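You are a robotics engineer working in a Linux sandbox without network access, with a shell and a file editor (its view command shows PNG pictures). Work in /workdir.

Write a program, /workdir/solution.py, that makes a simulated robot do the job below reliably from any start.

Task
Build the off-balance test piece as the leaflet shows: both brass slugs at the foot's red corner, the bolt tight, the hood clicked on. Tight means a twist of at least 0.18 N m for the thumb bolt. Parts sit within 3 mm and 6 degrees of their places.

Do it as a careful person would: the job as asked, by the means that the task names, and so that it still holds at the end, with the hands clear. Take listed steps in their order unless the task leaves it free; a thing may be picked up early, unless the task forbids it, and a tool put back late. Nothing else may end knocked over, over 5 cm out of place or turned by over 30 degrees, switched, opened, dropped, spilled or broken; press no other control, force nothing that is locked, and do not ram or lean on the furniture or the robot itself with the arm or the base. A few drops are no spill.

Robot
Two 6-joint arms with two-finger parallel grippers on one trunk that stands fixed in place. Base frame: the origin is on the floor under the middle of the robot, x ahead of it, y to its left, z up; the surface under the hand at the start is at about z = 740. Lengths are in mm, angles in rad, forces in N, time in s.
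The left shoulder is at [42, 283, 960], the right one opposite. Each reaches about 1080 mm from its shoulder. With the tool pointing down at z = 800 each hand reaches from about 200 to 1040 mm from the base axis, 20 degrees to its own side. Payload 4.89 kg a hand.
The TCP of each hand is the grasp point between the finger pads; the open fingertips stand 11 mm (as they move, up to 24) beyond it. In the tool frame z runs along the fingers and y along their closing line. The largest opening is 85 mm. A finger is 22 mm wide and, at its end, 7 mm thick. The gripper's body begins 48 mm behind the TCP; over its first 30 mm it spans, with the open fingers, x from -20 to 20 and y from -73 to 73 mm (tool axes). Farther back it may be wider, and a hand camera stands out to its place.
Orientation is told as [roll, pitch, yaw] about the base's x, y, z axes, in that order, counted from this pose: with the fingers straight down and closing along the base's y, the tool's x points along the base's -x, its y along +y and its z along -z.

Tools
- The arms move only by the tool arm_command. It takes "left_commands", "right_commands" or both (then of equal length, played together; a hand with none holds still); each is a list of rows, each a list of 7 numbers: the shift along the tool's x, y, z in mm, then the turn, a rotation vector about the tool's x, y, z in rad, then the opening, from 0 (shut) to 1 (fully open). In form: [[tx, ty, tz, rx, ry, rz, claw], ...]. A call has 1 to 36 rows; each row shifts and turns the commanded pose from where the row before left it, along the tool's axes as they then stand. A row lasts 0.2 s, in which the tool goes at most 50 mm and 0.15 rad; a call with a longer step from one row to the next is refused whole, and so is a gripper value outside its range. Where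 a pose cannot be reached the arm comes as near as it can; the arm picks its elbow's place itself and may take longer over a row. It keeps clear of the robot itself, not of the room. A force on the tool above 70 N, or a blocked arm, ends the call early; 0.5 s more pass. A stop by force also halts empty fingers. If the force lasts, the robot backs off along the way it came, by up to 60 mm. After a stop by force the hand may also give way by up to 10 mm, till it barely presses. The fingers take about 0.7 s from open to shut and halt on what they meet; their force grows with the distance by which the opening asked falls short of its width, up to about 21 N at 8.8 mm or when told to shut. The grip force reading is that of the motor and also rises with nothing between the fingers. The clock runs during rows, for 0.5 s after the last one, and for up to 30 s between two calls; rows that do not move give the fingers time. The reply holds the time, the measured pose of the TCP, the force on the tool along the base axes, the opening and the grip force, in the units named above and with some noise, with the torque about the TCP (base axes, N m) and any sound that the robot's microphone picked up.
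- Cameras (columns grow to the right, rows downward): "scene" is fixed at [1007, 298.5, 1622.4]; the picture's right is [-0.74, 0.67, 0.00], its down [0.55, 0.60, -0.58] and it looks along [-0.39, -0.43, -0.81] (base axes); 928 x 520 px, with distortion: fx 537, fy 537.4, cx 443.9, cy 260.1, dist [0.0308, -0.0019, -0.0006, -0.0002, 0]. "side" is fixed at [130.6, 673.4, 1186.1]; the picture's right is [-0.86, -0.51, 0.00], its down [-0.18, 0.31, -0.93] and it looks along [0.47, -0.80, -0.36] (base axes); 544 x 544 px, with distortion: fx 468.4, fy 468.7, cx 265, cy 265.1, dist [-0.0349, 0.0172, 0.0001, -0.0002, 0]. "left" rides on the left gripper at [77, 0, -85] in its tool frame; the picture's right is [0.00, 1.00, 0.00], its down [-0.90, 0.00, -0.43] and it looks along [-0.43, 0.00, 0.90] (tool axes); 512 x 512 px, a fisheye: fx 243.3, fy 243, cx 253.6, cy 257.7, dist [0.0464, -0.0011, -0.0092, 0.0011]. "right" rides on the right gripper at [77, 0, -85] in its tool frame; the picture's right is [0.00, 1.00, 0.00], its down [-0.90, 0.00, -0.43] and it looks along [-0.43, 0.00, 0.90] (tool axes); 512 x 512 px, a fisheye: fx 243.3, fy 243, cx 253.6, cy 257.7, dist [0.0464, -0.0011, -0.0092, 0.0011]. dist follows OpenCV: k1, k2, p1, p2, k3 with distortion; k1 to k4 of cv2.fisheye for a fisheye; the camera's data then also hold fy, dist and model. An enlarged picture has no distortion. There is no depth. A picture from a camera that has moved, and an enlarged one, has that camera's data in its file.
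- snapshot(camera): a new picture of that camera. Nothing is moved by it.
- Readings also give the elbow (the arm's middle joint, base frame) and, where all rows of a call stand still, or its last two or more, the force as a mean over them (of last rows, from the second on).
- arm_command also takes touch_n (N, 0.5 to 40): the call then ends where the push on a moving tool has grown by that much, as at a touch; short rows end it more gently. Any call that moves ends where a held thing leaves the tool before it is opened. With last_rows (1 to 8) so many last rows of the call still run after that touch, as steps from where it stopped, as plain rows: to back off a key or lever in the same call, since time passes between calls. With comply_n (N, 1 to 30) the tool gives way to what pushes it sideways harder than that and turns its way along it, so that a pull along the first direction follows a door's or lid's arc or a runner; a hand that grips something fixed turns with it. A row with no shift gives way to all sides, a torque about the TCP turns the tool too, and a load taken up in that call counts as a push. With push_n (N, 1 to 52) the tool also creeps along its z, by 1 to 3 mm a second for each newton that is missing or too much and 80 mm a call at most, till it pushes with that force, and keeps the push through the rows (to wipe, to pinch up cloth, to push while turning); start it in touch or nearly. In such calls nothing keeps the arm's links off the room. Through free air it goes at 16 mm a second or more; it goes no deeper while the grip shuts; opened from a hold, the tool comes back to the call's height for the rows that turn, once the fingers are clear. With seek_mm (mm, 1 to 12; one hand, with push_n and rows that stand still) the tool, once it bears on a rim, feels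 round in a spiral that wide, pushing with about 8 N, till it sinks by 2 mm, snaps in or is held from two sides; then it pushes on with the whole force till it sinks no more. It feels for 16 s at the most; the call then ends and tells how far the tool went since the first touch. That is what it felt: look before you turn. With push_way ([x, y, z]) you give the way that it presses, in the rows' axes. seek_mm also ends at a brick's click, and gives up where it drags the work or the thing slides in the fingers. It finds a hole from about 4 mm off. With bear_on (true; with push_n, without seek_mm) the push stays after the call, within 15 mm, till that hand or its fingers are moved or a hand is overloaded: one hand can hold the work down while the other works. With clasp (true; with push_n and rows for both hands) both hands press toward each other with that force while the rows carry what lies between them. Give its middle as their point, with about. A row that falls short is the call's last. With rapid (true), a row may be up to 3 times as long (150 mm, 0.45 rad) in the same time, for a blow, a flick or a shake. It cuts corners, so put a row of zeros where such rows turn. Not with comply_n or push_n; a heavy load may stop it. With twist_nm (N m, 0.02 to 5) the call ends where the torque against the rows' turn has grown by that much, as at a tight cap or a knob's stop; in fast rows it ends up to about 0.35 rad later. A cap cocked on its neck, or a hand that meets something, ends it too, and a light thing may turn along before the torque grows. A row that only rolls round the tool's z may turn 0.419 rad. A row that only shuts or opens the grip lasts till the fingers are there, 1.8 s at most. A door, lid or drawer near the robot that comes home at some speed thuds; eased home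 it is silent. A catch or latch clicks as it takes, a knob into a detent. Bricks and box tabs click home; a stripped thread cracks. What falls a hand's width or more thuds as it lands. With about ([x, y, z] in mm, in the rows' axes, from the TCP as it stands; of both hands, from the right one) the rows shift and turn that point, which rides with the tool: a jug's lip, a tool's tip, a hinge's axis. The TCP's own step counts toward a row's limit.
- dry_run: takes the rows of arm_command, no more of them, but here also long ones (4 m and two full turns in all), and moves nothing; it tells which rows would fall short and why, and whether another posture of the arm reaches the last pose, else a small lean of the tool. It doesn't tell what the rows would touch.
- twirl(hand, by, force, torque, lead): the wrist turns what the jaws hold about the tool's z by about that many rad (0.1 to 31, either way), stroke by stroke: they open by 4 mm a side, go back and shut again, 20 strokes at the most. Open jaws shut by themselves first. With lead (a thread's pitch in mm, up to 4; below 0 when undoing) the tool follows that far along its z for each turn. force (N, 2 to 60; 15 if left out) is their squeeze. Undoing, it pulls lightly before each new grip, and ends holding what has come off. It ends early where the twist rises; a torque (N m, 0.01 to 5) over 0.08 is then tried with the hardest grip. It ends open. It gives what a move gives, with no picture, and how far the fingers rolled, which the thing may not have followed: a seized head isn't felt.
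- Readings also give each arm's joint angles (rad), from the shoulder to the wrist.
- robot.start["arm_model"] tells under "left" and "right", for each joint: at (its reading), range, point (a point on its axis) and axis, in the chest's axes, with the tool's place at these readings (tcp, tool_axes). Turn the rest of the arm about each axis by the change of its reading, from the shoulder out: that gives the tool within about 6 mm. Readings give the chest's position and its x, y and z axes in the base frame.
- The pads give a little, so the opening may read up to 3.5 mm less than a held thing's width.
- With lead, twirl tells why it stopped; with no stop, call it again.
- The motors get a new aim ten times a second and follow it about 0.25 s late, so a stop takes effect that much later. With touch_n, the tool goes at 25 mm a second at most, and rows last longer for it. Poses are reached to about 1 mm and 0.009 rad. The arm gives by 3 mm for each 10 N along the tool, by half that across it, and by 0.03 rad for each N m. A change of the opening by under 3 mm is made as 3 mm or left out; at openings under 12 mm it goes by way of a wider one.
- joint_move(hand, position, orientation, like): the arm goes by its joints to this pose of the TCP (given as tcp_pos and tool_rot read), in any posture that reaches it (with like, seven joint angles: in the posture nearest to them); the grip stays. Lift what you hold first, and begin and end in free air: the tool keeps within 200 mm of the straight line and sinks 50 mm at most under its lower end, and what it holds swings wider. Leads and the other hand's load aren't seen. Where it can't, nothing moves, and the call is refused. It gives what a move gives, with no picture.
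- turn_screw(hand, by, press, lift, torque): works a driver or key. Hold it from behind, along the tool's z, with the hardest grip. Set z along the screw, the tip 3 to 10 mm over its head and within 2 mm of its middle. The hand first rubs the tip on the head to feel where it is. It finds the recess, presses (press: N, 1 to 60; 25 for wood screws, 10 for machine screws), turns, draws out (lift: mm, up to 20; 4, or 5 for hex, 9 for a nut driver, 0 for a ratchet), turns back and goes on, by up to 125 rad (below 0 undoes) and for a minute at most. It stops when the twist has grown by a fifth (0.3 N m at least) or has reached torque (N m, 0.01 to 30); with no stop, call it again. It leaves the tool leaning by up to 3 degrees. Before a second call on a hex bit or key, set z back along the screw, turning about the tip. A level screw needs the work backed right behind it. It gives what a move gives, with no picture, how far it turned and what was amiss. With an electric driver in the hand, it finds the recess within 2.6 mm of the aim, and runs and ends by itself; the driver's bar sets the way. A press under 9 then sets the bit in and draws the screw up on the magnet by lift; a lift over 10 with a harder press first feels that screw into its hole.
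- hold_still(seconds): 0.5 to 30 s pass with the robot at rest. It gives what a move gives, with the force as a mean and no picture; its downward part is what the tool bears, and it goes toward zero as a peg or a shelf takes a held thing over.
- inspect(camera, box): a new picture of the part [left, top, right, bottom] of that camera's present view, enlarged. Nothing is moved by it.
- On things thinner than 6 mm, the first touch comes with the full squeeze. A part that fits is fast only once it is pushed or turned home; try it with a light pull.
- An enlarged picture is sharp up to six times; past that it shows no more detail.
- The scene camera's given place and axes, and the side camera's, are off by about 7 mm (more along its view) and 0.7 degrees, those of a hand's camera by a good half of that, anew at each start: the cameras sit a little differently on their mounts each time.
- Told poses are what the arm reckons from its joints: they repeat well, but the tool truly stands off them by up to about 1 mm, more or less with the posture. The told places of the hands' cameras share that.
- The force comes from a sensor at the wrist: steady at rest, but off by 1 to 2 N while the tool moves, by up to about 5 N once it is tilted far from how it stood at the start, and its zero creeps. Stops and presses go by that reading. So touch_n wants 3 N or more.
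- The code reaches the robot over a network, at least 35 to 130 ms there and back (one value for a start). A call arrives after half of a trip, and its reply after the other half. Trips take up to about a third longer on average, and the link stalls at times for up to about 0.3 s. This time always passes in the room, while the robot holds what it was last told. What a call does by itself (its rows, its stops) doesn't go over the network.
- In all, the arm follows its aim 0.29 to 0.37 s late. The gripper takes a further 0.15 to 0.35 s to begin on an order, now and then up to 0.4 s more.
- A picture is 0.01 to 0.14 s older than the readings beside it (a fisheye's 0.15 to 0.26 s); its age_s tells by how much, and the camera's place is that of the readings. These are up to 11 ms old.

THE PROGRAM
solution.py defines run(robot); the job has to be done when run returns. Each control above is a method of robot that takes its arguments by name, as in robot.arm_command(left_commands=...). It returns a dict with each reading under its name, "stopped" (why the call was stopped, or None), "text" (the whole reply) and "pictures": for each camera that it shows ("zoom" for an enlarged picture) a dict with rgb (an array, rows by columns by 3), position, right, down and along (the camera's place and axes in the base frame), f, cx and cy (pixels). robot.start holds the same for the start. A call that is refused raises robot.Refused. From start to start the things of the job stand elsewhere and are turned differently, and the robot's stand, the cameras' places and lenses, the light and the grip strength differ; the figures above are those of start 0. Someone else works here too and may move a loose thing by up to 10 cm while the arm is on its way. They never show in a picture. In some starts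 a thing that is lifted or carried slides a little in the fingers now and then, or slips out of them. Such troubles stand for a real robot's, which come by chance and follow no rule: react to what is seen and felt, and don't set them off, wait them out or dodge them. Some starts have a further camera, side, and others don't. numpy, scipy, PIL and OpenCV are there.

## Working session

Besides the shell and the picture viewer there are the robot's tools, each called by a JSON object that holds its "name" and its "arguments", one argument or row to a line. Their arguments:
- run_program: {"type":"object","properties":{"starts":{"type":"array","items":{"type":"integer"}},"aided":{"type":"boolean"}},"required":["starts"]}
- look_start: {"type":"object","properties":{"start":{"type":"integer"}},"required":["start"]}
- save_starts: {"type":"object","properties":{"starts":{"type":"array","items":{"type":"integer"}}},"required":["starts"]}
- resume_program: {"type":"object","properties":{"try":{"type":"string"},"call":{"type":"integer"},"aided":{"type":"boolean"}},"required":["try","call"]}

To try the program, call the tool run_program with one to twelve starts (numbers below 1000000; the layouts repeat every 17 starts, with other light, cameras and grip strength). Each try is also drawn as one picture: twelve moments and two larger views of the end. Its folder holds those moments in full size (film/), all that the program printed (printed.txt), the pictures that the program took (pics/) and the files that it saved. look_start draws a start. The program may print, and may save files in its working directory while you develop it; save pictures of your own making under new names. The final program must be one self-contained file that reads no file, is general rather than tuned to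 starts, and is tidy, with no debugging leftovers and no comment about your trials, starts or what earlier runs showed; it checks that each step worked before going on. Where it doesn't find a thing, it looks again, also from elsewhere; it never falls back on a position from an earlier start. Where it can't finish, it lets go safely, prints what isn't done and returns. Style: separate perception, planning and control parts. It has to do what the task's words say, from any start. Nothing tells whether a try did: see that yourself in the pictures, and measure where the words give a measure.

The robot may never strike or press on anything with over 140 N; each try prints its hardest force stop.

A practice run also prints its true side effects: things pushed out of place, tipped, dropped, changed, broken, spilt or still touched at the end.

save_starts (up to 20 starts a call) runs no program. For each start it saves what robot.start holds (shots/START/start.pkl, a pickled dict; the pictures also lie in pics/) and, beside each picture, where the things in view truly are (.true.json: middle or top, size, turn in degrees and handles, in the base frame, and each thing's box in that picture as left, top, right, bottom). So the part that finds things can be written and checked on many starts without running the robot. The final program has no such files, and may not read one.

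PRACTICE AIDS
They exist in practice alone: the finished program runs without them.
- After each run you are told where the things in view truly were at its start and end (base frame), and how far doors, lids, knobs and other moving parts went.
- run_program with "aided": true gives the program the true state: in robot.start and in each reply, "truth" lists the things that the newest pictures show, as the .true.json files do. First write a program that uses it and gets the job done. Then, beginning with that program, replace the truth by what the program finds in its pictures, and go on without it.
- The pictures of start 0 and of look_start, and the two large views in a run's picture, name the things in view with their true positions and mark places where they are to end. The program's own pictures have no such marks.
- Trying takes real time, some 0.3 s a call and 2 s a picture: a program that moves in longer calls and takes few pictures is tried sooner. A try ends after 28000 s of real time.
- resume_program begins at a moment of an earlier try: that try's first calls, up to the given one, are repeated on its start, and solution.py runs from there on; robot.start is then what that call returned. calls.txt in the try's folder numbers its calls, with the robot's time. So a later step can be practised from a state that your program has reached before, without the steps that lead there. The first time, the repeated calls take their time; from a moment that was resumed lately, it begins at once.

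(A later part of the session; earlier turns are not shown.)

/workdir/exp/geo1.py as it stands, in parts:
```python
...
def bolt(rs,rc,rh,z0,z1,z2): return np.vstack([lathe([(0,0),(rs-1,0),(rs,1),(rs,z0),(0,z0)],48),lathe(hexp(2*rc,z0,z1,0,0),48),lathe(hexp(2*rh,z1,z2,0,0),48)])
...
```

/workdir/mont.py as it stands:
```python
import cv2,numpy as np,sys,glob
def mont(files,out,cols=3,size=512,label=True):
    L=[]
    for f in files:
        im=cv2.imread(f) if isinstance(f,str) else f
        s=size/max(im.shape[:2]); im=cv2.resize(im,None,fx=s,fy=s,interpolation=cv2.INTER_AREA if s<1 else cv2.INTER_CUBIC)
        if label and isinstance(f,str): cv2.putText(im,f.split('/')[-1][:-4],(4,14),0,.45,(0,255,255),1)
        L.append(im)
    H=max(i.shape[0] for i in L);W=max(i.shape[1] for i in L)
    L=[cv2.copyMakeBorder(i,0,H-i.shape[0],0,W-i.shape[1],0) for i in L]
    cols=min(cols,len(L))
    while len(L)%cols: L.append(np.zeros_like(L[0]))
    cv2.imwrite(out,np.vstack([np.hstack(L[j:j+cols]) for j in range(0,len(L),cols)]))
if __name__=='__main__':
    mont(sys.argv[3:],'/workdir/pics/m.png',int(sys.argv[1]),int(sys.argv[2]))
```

```bash
cd /workdir && cat > src/00_head.py <<'E'
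"""Builds the off-balance test piece.

Perception  fits edge models of the parts to the hand cameras' pictures and keeps a map of the bench.
Planning    chooses hand, grasp and path from that map, with a regrasp on the table where one is needed.
Control     moves the arms, feels the parts home and tightens the bolt.
The job     takes the leaflet's steps in their order and checks each one before the next.

Lengths are in mm and angles in rad. Poses are 4 x 4 matrices in the base frame.
"""
from dataclasses import dataclass, field
from functools import lru_cache

import cv2
import numpy as np
from numpy.linalg import inv, norm
from scipy.spatial import ConvexHull
from scipy.spatial.transform import Rotation

E
cat > src/10_geometry.py <<'E'

# ======================================================================================================================
# Geometry
# ======================================================================================================================

DEG = np.pi / 180
TABLE = 740.0


def pose(at=(0, 0, 0), turn=(0, 0, 0)):
    """A pose from a place and a rotation vector."""
    result = np.eye(4)
    result[:3, :3] = cv2.Rodrigues(np.array(turn, float))[0]
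    result[:3, 3] = at
    return result


def shift(x=0.0, y=0.0, z=0.0):
    return pose((x, y, z))


def spin(angle):
    return pose(turn=(0, 0, angle))


def lean(angle):
    return pose(turn=(0, angle, 0))


def moved_to(frame, at):
    result = frame.copy()
    result[:3, 3] = at
    return result


def apply(frame, points):
    return np.asarray(points, float) @ frame[:3, :3].T + frame[:3, 3]


def turn_of(frame):
    return Rotation.from_matrix(frame[:3, :3]).as_rotvec()


def tilt_of(frame):
    """The angle between a pose's z and the upward direction."""
    return np.arccos(np.clip(frame[2, 2], -1, 1))


def wrap(angle):
    return (angle + np.pi) % (2 * np.pi) - np.pi


def circle(radius, count, start=0.0):
    angles = start + np.arange(count) * 2 * np.pi / count
    return radius * np.c_[np.cos(angles), np.sin(angles)]


def grid(*axes):
    return np.stack(np.meshgrid(*axes, indexing='ij'), -1).reshape(-1, len(axes))


@dataclass(eq=False)
class Solid:
    """A convex body, given by its corners and by its faces as rows of outward normal and offset."""
    corners: np.ndarray
    faces: np.ndarray

    @classmethod
    def around(cls, corners):
        corners = np.array(corners, float)
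        return cls(corners, np.unique(ConvexHull(corners).equations.round(6), axis=0))

    def placed(self, frame):
        return Solid(apply(frame, self.corners), self.faces @ inv(frame))

    def distance(self, points):
        """How far points lie outside; never more than they truly do."""
        return (points @ self.faces[:, :3].T + self.faces[:, 3]).max(-1)

    def hides(self, eye, points, rind=1.2):
        """Whether the sight lines from the eye to the points pass through more than the body's rind."""
        near = self.faces[:, :3] @ eye + self.faces[:, 3] + rind
        far = points @ self.faces[:, :3].T + self.faces[:, 3] + rind
        crossing = near / np.where(near == far, 1e-9, near - far)
        enter = np.where(near > 0, np.where(far < 0, crossing, 2), 0).max(1)
        leave = np.where((near <= 0) & (far > 0), crossing, 1).min(1)
        return enter < leave


def box(xs, ys, zs):
    return Solid.around(grid(xs, ys, zs))


def prism(sides, apothem, bottom, top):
    ring = circle(apothem / np.cos(np.pi / sides), sides)
    return Solid.around([(x, y, z) for x, y in ring for z in (bottom, top)])

E
cat > src/20_models.py <<'E'

# ======================================================================================================================
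# Models of the parts and of the hand
# ======================================================================================================================

SEEN, GREY, PALE, WHITE, DARK, RED, ORANGE, WOOD, GOLD, YELLOW, GREEN, BLUE = (1 << bit for bit in range(12))
UP, DOWN = (0, 0, 1), (0, 0, -1)
POCKETS = circle(15.3, 3)
RACK_HOLES = grid((-25, 25), (-50, 0, 50))
HOOD_MARKER = ('......', '......', '.####.', '..###.', '..#.#.', '......')


def line(start, end, normal_a, normal_b, pitch=3.5):
    """Edge samples as rows of point, tangent and the normals of the two faces that meet there."""
    start, run = np.array(start, float), np.subtract(end, start)
    count = max(1, round(norm(run) / pitch))
    return [np.r_[start + run * (k + 0.5) / count, run / norm(run), normal_a, normal_b] for k in range(count)]


def lathe(outline, hexagonal=False, at=(0, 0)):
    """The outer edges of an outline (radius, z), walked with the material on its left, swept round the z axis."""
    outline = np.array(outline, float)
    runs = np.diff(outline, axis=0)
    normals = np.c_[runs[:, 1], -runs[:, 0]] / norm(runs, axis=1)[:, None]

    def around(radius, z, angle):
        return np.array([radius * np.cos(angle), radius * np.sin(angle), z])

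    def corner(index, angle):
        return around(outline[index, 0] / np.cos(30 * DEG), outline[index, 1], angle)

    rows = []
    for i in range(1, len(outline) - 1):
        if normals[i - 1] @ runs[i] > 1e-6:
            continue
        for a in np.arange(0, 360, 60 if hexagonal else 360 / max(12, round(2.5 * outline[i, 0]))) * DEG:
            if hexagonal:
                faces = around(*normals[i - 1], a + 30 * DEG), around(*normals[i], a + 30 * DEG)
                rows += line(corner(i, a), corner(i, a + 60 * DEG), *faces)
            else:
                faces = around(*normals[i - 1], a), around(*normals[i], a)
                rows.append(np.r_[around(*outline[i], a) + (*at, 0), around(1, 0, a + 90 * DEG), *faces])
    for i in np.flatnonzero(runs[:, 1] > 2.5) if hexagonal else ():
        for a in np.arange(0, 360, 60) * DEG:
            rows += line(corner(i, a), corner(i + 1, a), around(1, 0, a - 30 * DEG), around(1, 0, a + 30 * DEG))
    return rows


def block(radius, bottom, top, chamfer=1.0):
    """The outline of a block with chamfered rims."""
    side = [(radius, bottom + chamfer), (radius, top - chamfer)]
    if chamfer:
        side = [(radius - chamfer, bottom)] + side + [(radius - chamfer, top)]
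    return [(0, bottom)] + side + [(0, top)]


def flanks(radius, bottom, top):
    """The two side lines of a cylinder that is seen from its x side."""
    return [row for y in (-radius, radius) for row in line((0, y, bottom), (0, y, top), (1, 0, 0), (1, 0, 0), 2)]


def holes(places, radius, z, face=1):
    """Countersunk holes in a face that looks up (1) or down (-1)."""
    outline = [(radius + 2, z), (radius + 1, z), (radius, z - face), (radius, z - 2 * face)]
    return [row for at in places for row in lathe(outline[::face], at=at)]


def drawn(corners, z):
    """A polygon that is seen from above."""
    ends = [(x, y, z) for x, y in corners]
    return [row for a, b in zip(ends, ends[1:] + ends[:1]) for row in line(a, b, UP, UP)]


def oblong(half_x, half_y, z):
    return drawn([(half_x, half_y), (-half_x, half_y), (-half_x, -half_y), (half_x, -half_y)], z)


def spots(places, z, colour, normal=UP):
    """Colour samples as rows of point, normal and the colours allowed there."""
    return [(x, y, z, *normal, colour) for x, y in places]


def hex_spots(apothem, places, colour):
    """Colour samples on all six sides, at places (across, z) of each."""
    return [(apothem * c - across * s, apothem * s + across * c, z, c, s, 0, colour)
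            for c, s in circle(1, 6, 30 * DEG) for across, z in places]


def round_spots(radius, heights, colour):
    return [(radius * np.cos(a), radius * np.sin(a), z, np.cos(a), np.sin(a), 0, colour)
            for a in (-0.6, 0, 0.6) for z in heights]


def end_spots(places, height, colour):
    return spots(places, height, colour) + spots(places, 0, colour, DOWN)


@dataclass(eq=False)
class Shape:
    """A kind of thing. Its frame has the origin in the middle of its underside and a corner along x."""
    name: str
    edges: np.ndarray
    skin: np.ndarray
    solids: list
    folds: int                  # how often it looks the same in one turn about z; 0 if it is round
    clue: tuple                 # (z, colour, mm): this colour shows within that distance of the axis at z
    marks: np.ndarray = ()      # colour samples that tell its ends and corners apart
    sockets: tuple = ()         # (x, y, z of the floor) of the holes that a slug can stand in
    tilts: tuple = (0,)         # the tilts, in degrees, in which it usually rests
    odd_tilts: tuple = ()       # those in which it may rest after a fall
    reversible: bool = False
    count: int = 1

    def __post_init__(self):
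        shuffle = np.random.default_rng(0).permutation
        self.edges, self.skin = shuffle(np.float32(self.edges)), shuffle(np.float32(self.skin))
        self.marks = np.float32(self.marks).reshape(-1, 7)
        self.corners = np.vstack([solid.corners for solid in self.solids])
        self.height = self.corners[:, 2].max()
        self.middle = np.array([0, 0, self.height / 2])
        self.size = norm(self.corners - self.middle, axis=1).max()


def slug(name, colour, end_colour):
    return Shape(
        name, lathe(block(7, 0, 32)) + flanks(7, 1, 31),
        round_spots(7, (6, 13, 20, 27), colour) + end_spots(circle(3.5, 5), 32, end_colour),
        [prism(12, 7, 0, 32)], 0, (16, end_colour, 4), tilts=(0, 90), odd_tilts=(75, 55, 35), reversible=True, count=2)


def hex_part(name, apothem, height, edges, skin, folds, clue, **more):
    more.setdefault('solids', [prism(6, apothem, 0, height)])
    return Shape(name, edges, skin, folds=folds, clue=clue, odd_tilts=(180, 90, 15, 165), **more)


RIM = np.vstack([circle(19, 3, 60 * DEG), circle(21, 6, 30 * DEG), circle(24, 3, 60 * DEG)])
BORE = [(0, 0)]

BRASS = slug('brass slug', GOLD, GOLD | YELLOW)
ALUMINIUM = slug('aluminium slug', GREY, GREY)
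PLASTIC = slug('green slug', GREEN, GREEN)
FOOT = Shape(
    'foot',
    lathe([(28, 8)] + block(28, 0, 12, 0)[2:], True) + lathe([(25.1, 12)] + block(25.1, 0, 32)[3:], True)
    + holes(POCKETS, 7.3, 32) + holes(BORE, 3.35, 32),
    spots(RIM, 32, DARK) + hex_spots(25.1, [(0, 22)], DARK),
    [prism(6, 28, 0, 12), prism(6, 25.1, 12, 32)], 1, (32, DARK, 3),
    marks=spots([(25, 0)], 32, RED) + [(28, y, z, 0.866, y / 3.4, 0, RED) for y in (-1.7, 1.7) for z in (18, 26)],
    sockets=[(x, y, 14) for x, y in POCKETS])
CARRIER = hex_part(
    'carrier', 25.1, 36.6,
    lathe(block(25.1, 0, 36.6), True) + holes(POCKETS, 7.3, 36.6) + holes(BORE, 3.35, 36.6)
    + holes(POCKETS, 7.3, 0, -1) + holes(BORE, 3.35, 0, -1),
    end_spots(RIM, 36.6, BLUE) + hex_spots(25.1, grid((-10, 10), (9, 27)), BLUE), 3, (18, BLUE, 8),
    marks=hex_spots(25.1, grid((-3.5, 3.5), (21.5,)), PALE) + hex_spots(25.1, grid((-4, 4), (15,)), BLUE),
    sockets=[(x, y, 18.6) for x, y in POCKETS])
KEEPER = hex_part(
    'keeper', 25.1, 18.75,
    lathe(block(25.1, 0, 18.75), True) + holes(POCKETS, 4, 18.75) + holes(BORE, 3.35, 18.75)
    + holes(POCKETS, 7.3, 0, -1) + holes(BORE, 3.35, 0, -1),
    end_spots(RIM, 18.75, WHITE) + hex_spots(25.1, [(0, 9)], PALE), 3, (9, WHITE, 12))
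SLEEVE = hex_part(
    'sleeve', 28, 82.6,
    lathe([(25.4, 1), (25.4, 0)] + block(28, 0, 82.6, 0.6)[1:-1] + [(25.4, 82.6), (25.4, 81.6)], True),
    end_spots(circle(26.6, 6, 30 * DEG), 82.6, YELLOW) + hex_spots(28, grid((-8, 8), (15, 41, 68)), YELLOW),
    6, (41, YELLOW, 28), reversible=True)
END_PLATE = hex_part(
    'end plate', 28, 20.8,
    lathe(block(25.1, 0, 20.8)[:3] + block(28, 6.2, 14.2, 0)[:-1] + block(25.1, 0, 20.8)[3:], True)
    + holes(BORE, 3.35, 20.8) + holes(BORE, 3.35, 0, -1) + lathe([(12, 20.8), (11, 20.8), (10, 20.8)]),
    end_spots(RIM, 20.8, DARK) + hex_spots(28, [(0, 10)], DARK), 6, (10, DARK, 14),
    marks=spots(circle(8, 6), 20.8, GOLD | YELLOW) + spots(circle(8, 6), 0, DARK, DOWN),
    solids=[prism(6, 25.1, 0, 20.8), prism(6, 28, 6.2, 14.2)])
HOOD = hex_part(
    'hood', 28, 27,
    lathe([(25.4, 1), (25.4, 0), (28, 0)] + block(28, 0, 27)[3:], True) + oblong(13.3, 13.3, 27),
    spots(circle(23, 12), 27, WHITE) + spots(circle(10, 4), 0, PALE, DOWN) + hex_spots(28, [(0, 13)], PALE),
    1, (13, PALE, 20),
    marks=[(4.43 * (column - 2.5), 4.43 * (2.5 - row), 27, *UP, PALE if HOOD_MARKER[row][column] == '#' else DARK)
           for row in range(1, 5) for column in range(1, 5)])
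BOLT = Shape(
    'bolt',
    lathe([(0, 0), (3, 0), (3, 1)]) + flanks(3, 1, 83) + lathe(block(7, 83, 88, 0)[:3]) + flanks(7, 83, 88)
    + lathe(block(13, 88, 98, 0)) + flanks(13, 88, 98),
    round_spots(13, (91, 95), ORANGE) + spots(circle(7, 6), 98, ORANGE),
    [prism(8, 3, 0, 83), prism(12, 7, 83, 88), prism(16, 13, 88, 98)], 0, (93, ORANGE, 3),
    tilts=(83.5,), odd_tilts=(0, 180, 70, 55, 98, 112))
NEST = Shape(
    'nest', oblong(57.25, 47.5, 6) + lathe([(40, 6)] + block(40, 0, 14, 0)[2:]),
    spots(grid((-48, 48), (-20, 20)), 6, GREY), [box((-57.3, 57.3), (-47.5, 47.5), (0, 6)), prism(16, 40, 6, 14)],
    2, (38, DARK, 3))
RACK = Shape(
    'rack', oblong(45, 75, 12) + [row for at in RACK_HOLES for row in lathe([(9, 12), (7.8, 12), (7, 12)], at=at)],
    spots(grid((-40, -10, 10, 40), (-68, -25, 25, 68)), 12, WOOD), [box((-45, 45), (-75, 75), (0, 12))],
    2, (12, WOOD, 3), sockets=[(x, y, 5) for x, y in RACK_HOLES])
STAND = Shape(
    'bolt stand', oblong(18, 32, 4) + lathe([(11, 4)] + block(11, 0, 45)[3:]) + holes(BORE, 3.4, 45),
    spots(circle(7.5, 6), 45, GREY), [box((-18, 18), (-32, 32), (0, 4)), prism(12, 11, 4, 45)], 2, (45, DARK, 3),
    marks=spots(BORE, 45, DARK))

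FIXTURES = (NEST, RACK, STAND)
PARTS = (SLEEVE, CARRIER, HOOD, KEEPER, END_PLATE, BOLT, BRASS, PLASTIC, ALUMINIUM)

POINTING_DOWN = lean(np.pi)
FULLY_OPEN = 85.0
CAMERA = shift(77, 0, -85) @ lean(-25.63 * DEG) @ spin(90 * DEG)


def finger_length(opening):
    """How far the fingertips stand beyond the TCP."""
    return np.interp(opening, (0, 14, 26, 50, 56, 70, 85), (23.6, 24.2, 23.8, 20.9, 19.6, 16, 10.5))


@lru_cache(maxsize=None)
def finger_boxes(opening):
    """Extents (x, y, z) of the pads, fingers and knuckles, in the tool's frame."""
    tip, inner = finger_length(opening), opening / 2
    one = [((-11, 11), (inner, inner + 8), (tip - 18, tip)),
           ((-11, 11), (inner, inner + 15), (tip - 42, tip - 18)),
           ((-20, 20), (inner + 2, inner + 32), (-48, tip - 42))]
    return one + [(xs, (-outer, -inner), zs) for xs, (inner, outer), zs in one]


def finger_solids(opening):
    return [box(*extents) for extents in finger_boxes(round(opening))]

E
cat > src/30_perception.py <<'E'

# ======================================================================================================================
# Perception
# ======================================================================================================================

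RESTING = (20, 20, 0.05, 0.001, 0.001, 0.3)     # how far a fit may go along and about the axes of its frame
UNSURE = (10, 10, 5, 0.2, 0.2, 0.3)


@dataclass
class Mount:
    """What a hand's readings have to be corrected by: the camera's seat, and the arm's offset over the table."""
    seat: np.ndarray = field(default_factory=pose)
    offset: np.ndarray = field(default_factory=lambda: np.zeros(3))


def colour_map(image):
    """The colours that each pixel may count as, judged against the grey of the table."""
    pixels = image[::8, ::8].reshape(-1, 3)
    pixels = pixels[pixels.mean(1) > 0.5 * np.percentile(pixels.mean(1), 80)]
    dull = np.ptp(pixels, axis=1) / pixels.max(1)
    grey = np.median(pixels[dull <= max(0.25, np.percentile(dull, 20))], axis=0)
    hue, tint, value = cv2.split(cv2.cvtColor(image / grey, cv2.COLOR_RGB2HSV))

    def hued(low, high, least):
        return ((hue - low) % 360 < high - low) & (tint > least) & (tint * value > 0.08)

    tests = {SEEN: True, GREY: (tint < 0.22) & (value > 0.5), PALE: (tint < 0.4) & (value > 0.62),
             WHITE: (tint < 0.3) & (value > 1.1), DARK: (value < 0.68) & (tint * value < 0.14),
             RED: hued(-15, 11, 0.35), ORANGE: hued(9, 27, 0.55), WOOD: hued(22, 46, 0.2) & (tint < 0.6),
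             GOLD: hued(28, 52, 0.55), YELLOW: hued(46, 66, 0.45), GREEN: hued(90, 165, 0.3), BLUE: hued(195, 240, 0.3)}
    return sum(colour * passed for colour, passed in tests.items()).astype(np.uint16)


def slope_map(image, blur):
    """For each pixel, the doubled direction across the edge there, as a vector that is long for a clear edge."""
    dx, dy = (cv2.Sobel(image, -1, *order, scale=blur / 8) for order in ((1, 0), (0, 1)))
    xx, yy, xy = (dx * dx).mean(2), (dy * dy).mean(2), (dx * dy).mean(2)
    return cv2.GaussianBlur(np.dstack([xx - yy, 2 * xy]) / (xx + yy + 2.0)[..., None], (0, 0), 0.8 * blur)


class View:
    """An enlarged picture of a hand's camera. Its subject is about `depth` away."""

    def __init__(self, picture, mount, opening, depth):
        axes = np.array([picture['right'], picture['down'], picture['along']]).T
        self.told = pose(picture['position'], Rotation.from_matrix(axes).as_rotvec())
        self.mount, self.focal = mount, float(picture['f'])
        self.centre = np.float32([picture['cx'], picture['cy']])
        self.fingers = [solid.placed(inv(CAMERA)) for solid in finger_solids(opening)]
        image, blur = np.float32(picture['rgb']), max(1.0, self.focal / depth / 1.5)
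        self.sharp, self.soft = (cv2.GaussianBlur(image, (0, 0), 0.9 * k) for k in (1, blur))
        self.slopes = slope_map(self.soft, blur)
        self.colours = colour_map(cv2.GaussianBlur(image, (0, 0), 0.6 * blur))
        self.colours[self.outline([solid.placed(self.frame) for solid in self.fingers], 6)] = 0
        self.colours[[0, -1]] = self.colours[:, [0, -1]] = 0

    @property
    def frame(self):
        return shift(*self.mount.offset) @ self.told @ self.mount.seat

    @property
    def eye(self):
        return self.frame[:3, 3]

    def project(self, points):
        """Pixels and depths of points."""
        local = apply(inv(self.frame), points)
        depth = np.maximum(local[..., 2], 1)
        return self.focal * local[..., :2] / depth[..., None] + self.centre, depth

    def pixel(self, columns, rows):
        """Flat indices of the nearest pixels; what is out of the picture falls on its border, which is not SEEN."""
        height, width = self.colours.shape
        return (np.clip(rows + 0.5, 0, height - 1).astype(np.int32) * width
                + np.clip(columns + 0.5, 0, width - 1).astype(np.int32))

    def shows(self, points):
        return self.colours.take(self.pixel(*self.project(points)[0].T)) > 0

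    def outline(self, solids, margin):
        """The pixels that solids cover, with a margin."""
        mask = np.zeros(self.colours.shape, np.uint8)
        for solid in solids:
            cv2.fillConvexPoly(mask, cv2.convexHull(np.int32(self.project(solid.corners)[0].clip(-9000, 9000))), 1)
        return cv2.dilate(mask, np.ones((2 * margin + 1,) * 2)) > 0

    def in_camera(self, shape, poses):
        """Poses in the camera's frame, round shapes spun with their x to the eye, and the eye in their frames."""
        local = np.float32(inv(self.frame) @ poses)
        eyes = -np.einsum('nji,nj->ni', local[:, :3, :3], local[:, :3, 3])
        if shape.folds == 0:
            off_axis = np.hypot(eyes[:, :1], eyes[:, 1:2]) + 1e-6
            cos, sin = (eyes[:, :2] / off_axis).T[..., None]
            x, y = local[:, :, 0], local[:, :, 1]
            local[:, :, 0], local[:, :, 1] = cos * x + sin * y, cos * y - sin * x
            eyes[:, :1], eyes[:, 1] = off_axis, 0
        return local, eyes

    def unhidden(self, shape, local, points, others):
        """Which points of a shape, posed in the camera's frame, are hidden neither by it nor by others."""
        solids = [solid.placed(local) for solid in shape.solids] + self.fingers
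        solids += [solid.placed(inv(self.frame)) for solid in others]
        points = apply(local, points)
        return ~np.any([solid.hides(np.zeros(3), points) for solid in solids], axis=0)

    def rate(self, shape, poses, samples=None, others=None):
        """For each pose: how well its edges, skin and marks agree with the picture, and the weight of each verdict."""
        local, eyes = self.in_camera(shape, poses)
        turns = local[:, :3, :3].reshape(-1, 3)

        def turned(vectors):
            return (turns @ vectors.T).reshape(len(local), 3, len(vectors)).transpose(1, 0, 2)

        def look_up(rows, normals, least):
            x, y, z = turned(rows[:, :3]) + local[:, :3, 3].T[..., None]
            z = np.maximum(z, 1)
            x, y = x / z, y / z
            index = self.pixel(self.focal * x + self.centre[0], self.focal * y + self.centre[1])
            front = np.any([eyes @ n.T - (n * rows[:, :3]).sum(1) > least * z for n in normals], axis=0)
            clear = front if others is None else front & self.unhidden(shape, local[0], rows[:, :3], others)
            return x, y, index, front, clear & (self.colours.take(index) > 0)

        edges = shape.edges[:samples]
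        x, y, index, front, shown = look_up(edges, (edges[:, 6:9], edges[:, 9:]), 0.0)
        tx, ty, tz = turned(edges[:, 3:6])
        tx, ty = tx - x * tz, ty - y * tz
        length = np.hypot(tx, ty) + 1e-6
        slopes = self.slopes.reshape(-1, 2).take(index, axis=0)
        along = ((ty * ty - tx * tx) * slopes[..., 0] - 2 * tx * ty * slopes[..., 1]) / length
        verdicts = [((along * shown).sum(1), (length * shown).sum(1), (length * front).sum(1))]
        for rows in (shape.skin[:samples and samples // 2], shape.marks[:samples and 0]):
            _, _, index, front, shown = look_up(rows, (rows[:, 3:6],), 0.25)
            right = (self.colours.take(index) & np.uint16(rows[:, 6])) > 0
            verdicts.append(((right & shown).sum(1), shown.sum(1), front.sum(1)))
        hits, shown, front = np.float32(verdicts).transpose(1, 0, 2)
        return hits / (shown + 1e-6), (shown / (front + 1e-6)) ** 2

    def match(self, shape, placed, others, reach):
        """The shape's visible edge samples in the camera's frame, the image normals there, and how far along these
        the nearest clear edges lie (in pixels, within about `reach` mm), with the width of that search."""
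        (local,), (eye,) = self.in_camera(shape, placed[None])
        edges = shape.edges
        sight = eye - edges[:, :3]
        front = np.maximum((edges[:, 6:9] * sight).sum(1), (edges[:, 9:] * sight).sum(1)) > 0.02 * norm(eye)
        edges = edges[front & self.unhidden(shape, local, edges[:, :3], others)]
        points, tangents = apply(local, edges[:, :3]), edges[:, 3:6] @ local[:3, :3].T
        flat = points[:, :2] / points[:, 2:]
        pixels, runs = self.focal * flat + self.centre, tangents[:, :2] - flat * tangents[:, 2:]
        keep = (norm(runs, axis=1) > 0.25) & (pixels > 4).all(1) & (pixels < np.array(self.colours.shape[::-1]) - 5).all(1)
        if keep.sum() < 8:
            return None
        points, pixels, runs = points[keep], pixels[keep], runs[keep] / norm(runs[keep], axis=1)[:, None]
        normals = np.c_[-runs[:, 1], runs[:, 0]]
        scale = self.focal / np.median(points[:, 2])
        window = max(1.2, reach * scale)
        image, step = (self.soft, max(0.5, scale / 4)) if reach > 1 else (self.sharp, 0.5)
        offsets = step * np.arange(-int(2 * window / step) - 3, int(2 * window / step) + 4)
        across = pixels[:, None] + offsets[:, None] * normals[:, None]
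        profiles = np.mean([cv2.remap(image, np.float32(across + k * scale * runs[:, None]), None, cv2.INTER_LINEAR,
                                      borderMode=cv2.BORDER_REPLICATE) for k in (-0.4, -0.2, 0, 0.2, 0.4)], axis=0)
        steep = norm(profiles[:, 2:] - profiles[:, :-2], axis=2)
        before, here, after = steep[:, :-2], steep[:, 1:-1], steep[:, 2:]
        appeal = np.sqrt(here) * np.exp(-0.5 * (offsets[2:-2] / window) ** 2)
        appeal[(here <= before) | (here < after) | (here < 1.5)] = 0
        found = np.flatnonzero(appeal.max(1) > 0)
        peak = appeal[found].argmax(1)
        before, here, after = before[found, peak], here[found, peak], after[found, peak]
        misses = offsets[2:-2][peak] + 0.5 * step * (before - after) / (before - 2 * here + after)
        return points[found], normals[found], misses, window

    def leverage(self, points, normals, frame):
        """How far points (in the camera's frame) move along image normals as they shift and turn in a frame."""
        pull = np.c_[normals, -(normals * points[:, :2]).sum(1) / points[:, 2]] * self.focal / points[:, 2:]
        into = inv(frame) @ self.frame
        pull = pull @ into[:3, :3].T
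        return np.c_[pull, np.cross(apply(into, points), pull)]


def rate(shape, poses, views, samples=None, others=None):
    """How well each pose agrees with all the pictures that show it: 0 to 1 for its edges, its skin and its marks."""
    sums, weights = np.zeros((2, 3, len(poses)))
    middles = poses[:, :3, :3] @ shape.middle + poses[:, :3, 3]
    for view in views:
        shown = np.flatnonzero(view.shows(middles))
        for start in range(0, len(shown), 4000):
            some = shown[start:start + 4000]
            verdicts, trust = view.rate(shape, poses[some], samples, others)
            sums[:, some] += verdicts * trust
            weights[:, some] += trust
    return (sums + [[0], [0.025], [0.05]]) / (weights + 0.05)


def score(shape, poses, views, samples=None, others=None):
    edges, skin, marks = rate(shape, poses, views, samples, others)
    return edges * skin * (0.5 + 0.5 * marks)


def solve(rows, misses, windows, gone, leeway):
    """A robust least-squares step, held back by the leeway of each unknown, of which `gone` is already used."""
    stiffness = np.diag(1 / np.square(leeway))
    step = np.zeros(len(leeway))
    for _ in range(4):
        weights = 1 / (1 + (2.5 * (misses - rows @ step) / windows) ** 2) / (3 + windows) ** 2
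        weighted = rows.T * weights
        step = np.linalg.solve(weighted @ rows + stiffness, weighted @ misses - stiffness @ gone)
    return step


def fit(shape, guess, views, others=(), leeway=RESTING, frame=None, reaches=(2.5, 1.5, 1, 0.6, 0.4, 0.25)):
    """The pose near a guess whose edges lie best on those in the pictures."""
    frame = pose(apply(guess, shape.middle)) if frame is None else frame
    views = [view for view in views if view.shows(apply(guess, shape.corners)).any()]
    placed, gone = guess, np.zeros(6)
    for reach in reaches:
        rows = [np.zeros((0, 8))]
        for view in views:
            if found := view.match(shape, placed, others, reach):
                points, normals, misses, window = found
                rows.append(np.c_[view.leverage(points, normals, frame), misses, np.full(len(misses), window)])
        rows = np.vstack(rows)
        step = solve(rows[:, :6], rows[:, 6], rows[:, 7], gone, leeway)
        placed, gone = frame @ pose(step[:3], step[3:]) @ inv(frame) @ placed, gone + step
    return placed

E
cat > build.sh <<'E'
#!/bin/bash
# build.sh [debug] : concatenates src into solution.py
cd /workdir; cat src/[0-8]*.py > lib.py
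if [ "$1" = debug ]; then cat lib.py src/90_debug.py > solution.py; elif [ -n "$1" ] && [ "$1" != lib ]; then cat lib.py src/90_debug.py $1 > solution.py; elif [ "$1" != lib ]; then cp lib.py solution.py; fi
E
chmod +x build.sh; ./build.sh lib; mkdir -p t; cat > t/common.py <<'E'
import sys,pickle,glob,time; sys.path[:0]=['/workdir','/workdir/t']
from lib import *
import lib
from mont import mont
np.set_printoptions(precision=2,suppress=True,linewidth=170)
KIND={'brass slug':BRASS,'aluminium slug':ALUMINIUM,'green plastic slug':PLASTIC,'slug carrier':CARRIER,'slug keeper':KEEPER,'six-sided sleeve':SLEEVE,'end plate':END_PLATE,'thumb bolt':BOLT,'marker hood':HOOD,'test piece foot':FOOT}
def tpose(t):
    sh=KIND[t['name']]
    R=spin(t['yaw']*DEG)@lean(t['tilt']*DEG)
    if sh is BOLT: R=spin((t['yaw']+180)*DEG)@lean((83.5 if t['tilt']==83 else t['tilt'])*DEG)
    T=shift(*t['centre'])@R@shift(z=-sh.height/2)
    if t['tilt']==0 and abs(T[2,3]-740)<1.1: T[2,3]=740
    return sh,T
def truths(S):
    T={}
    for s in [S[0].get('start',{})]+S:
        for t in s.get('truth') or []:
            if t['name'] in KIND: T[(t['name'],tuple(t['centre']))]=tpose(t)
    return list(T.values())
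def load(d):
    S=pickle.load(open(d+'/shots.pkl','rb')); M={'left':Mount(),'right':Mount()}
    V=[]
    for s in S:
        v=View(s,M[s['hand']],s['w'],420 if s['tag']=='survey' else norm(s['P']-s['position'])); v.tag=s['tag'];v.hand=s['hand'];v.rgb=s['rgb']; V.append(v)
    return S,M,V
def draw(view,items,k=2,crop=None):
    im=cv2.resize(np.uint8(view.sharp if not hasattr(view,'rgb') else view.rgb)[...,::-1],None,fx=k,fy=k,interpolation=cv2.INTER_CUBIC)
    for sh,T in items:
        (l,),(eye,)=view.in_camera(sh,T[None]); e=sh.edges; s=eye-e[:,:3]
        e=e[(np.maximum((e[:,6:9]*s).sum(1),(e[:,9:]*s).sum(1))>0)&view.unhidden(sh,l,e[:,:3],())]
        P=apply(l,e[:,:3]); U=view.focal*P[:,:2]/P[:,2:]+view.centre
        for u in U[(abs(U)<2000).all(1)]: cv2.circle(im,tuple(int(round(v)) for v in (u+.5)*k-.5),1 if k>1 and view.focal>600 else 0,(255,0,255),-1)
    if crop is not None:
        u=view.project(crop[0])[0]*k; im=cv2.getRectSubPix(im,(crop[1]*k,)*2,tuple(map(float,u)))
    return im
RUNS=sorted(glob.glob('/workdir/runs/00[89]_start*'))
E
cat > t/a1.py <<'E'
from common import *
S,M,V=load(RUNS[8]); print(CAMERA.round(3)); T=truths(S)
for sh in PARTS+FIXTURES+(FOOT,): print(sh.name,sh.edges.shape,sh.skin.shape,sh.marks.shape)
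pal={GREY:(128,128,128),WHITE:(255,255,255),DARK:(40,40,40),RED:(0,0,255),ORANGE:(0,100,255),WOOD:(120,170,210),GOLD:(0,170,220),YELLOW:(0,255,255),GREEN:(0,200,0),BLUE:(255,80,0)}
def lab(v):
    im=np.zeros((512,512,3),np.uint8); im[v.colours>0]=(200,0,200)
    for k,c in pal.items(): im[(v.colours&k)>0]=c
    return im
def sl(v): return np.uint8(np.dstack([norm(v.slopes,axis=2)*255]*3).clip(0,255))
mont([f(V[i]) for i in (3,4,5,8) for f in (lambda v:draw(v,T),lab,sl)],'pics/m.png',3,512)
E
python t/a1.py
```

```text
[[  0.    -0.9   -0.43  77.  ]
 [  1.     0.     0.     0.  ]
 [  0.    -0.43   0.9  -85.  ]
 [  0.     0.     0.     1.  ]]
sleeve (450, 12) (48, 7) (0, 7)
carrier (534, 12) (48, 7) (24, 7)
hood (284, 12) (22, 7) (16, 7)
keeper (459, 12) (30, 7) (0, 7)
end plate (448, 12) (30, 7) (12, 7)
bolt (190, 12) (12, 7) (0, 7)
brass slug (96, 12) (22, 7) (0, 7)
green slug (96, 12) (22, 7) (0, 7)
aluminium slug (96, 12) (22, 7) (0, 7)
nest (220, 12) (4, 7) (0, 7)
rack (258, 12) (16, 7) (0, 7)
bolt stand (133, 12) (6, 7) (1, 7)
foot (327, 12) (18, 7) (5, 7)
```

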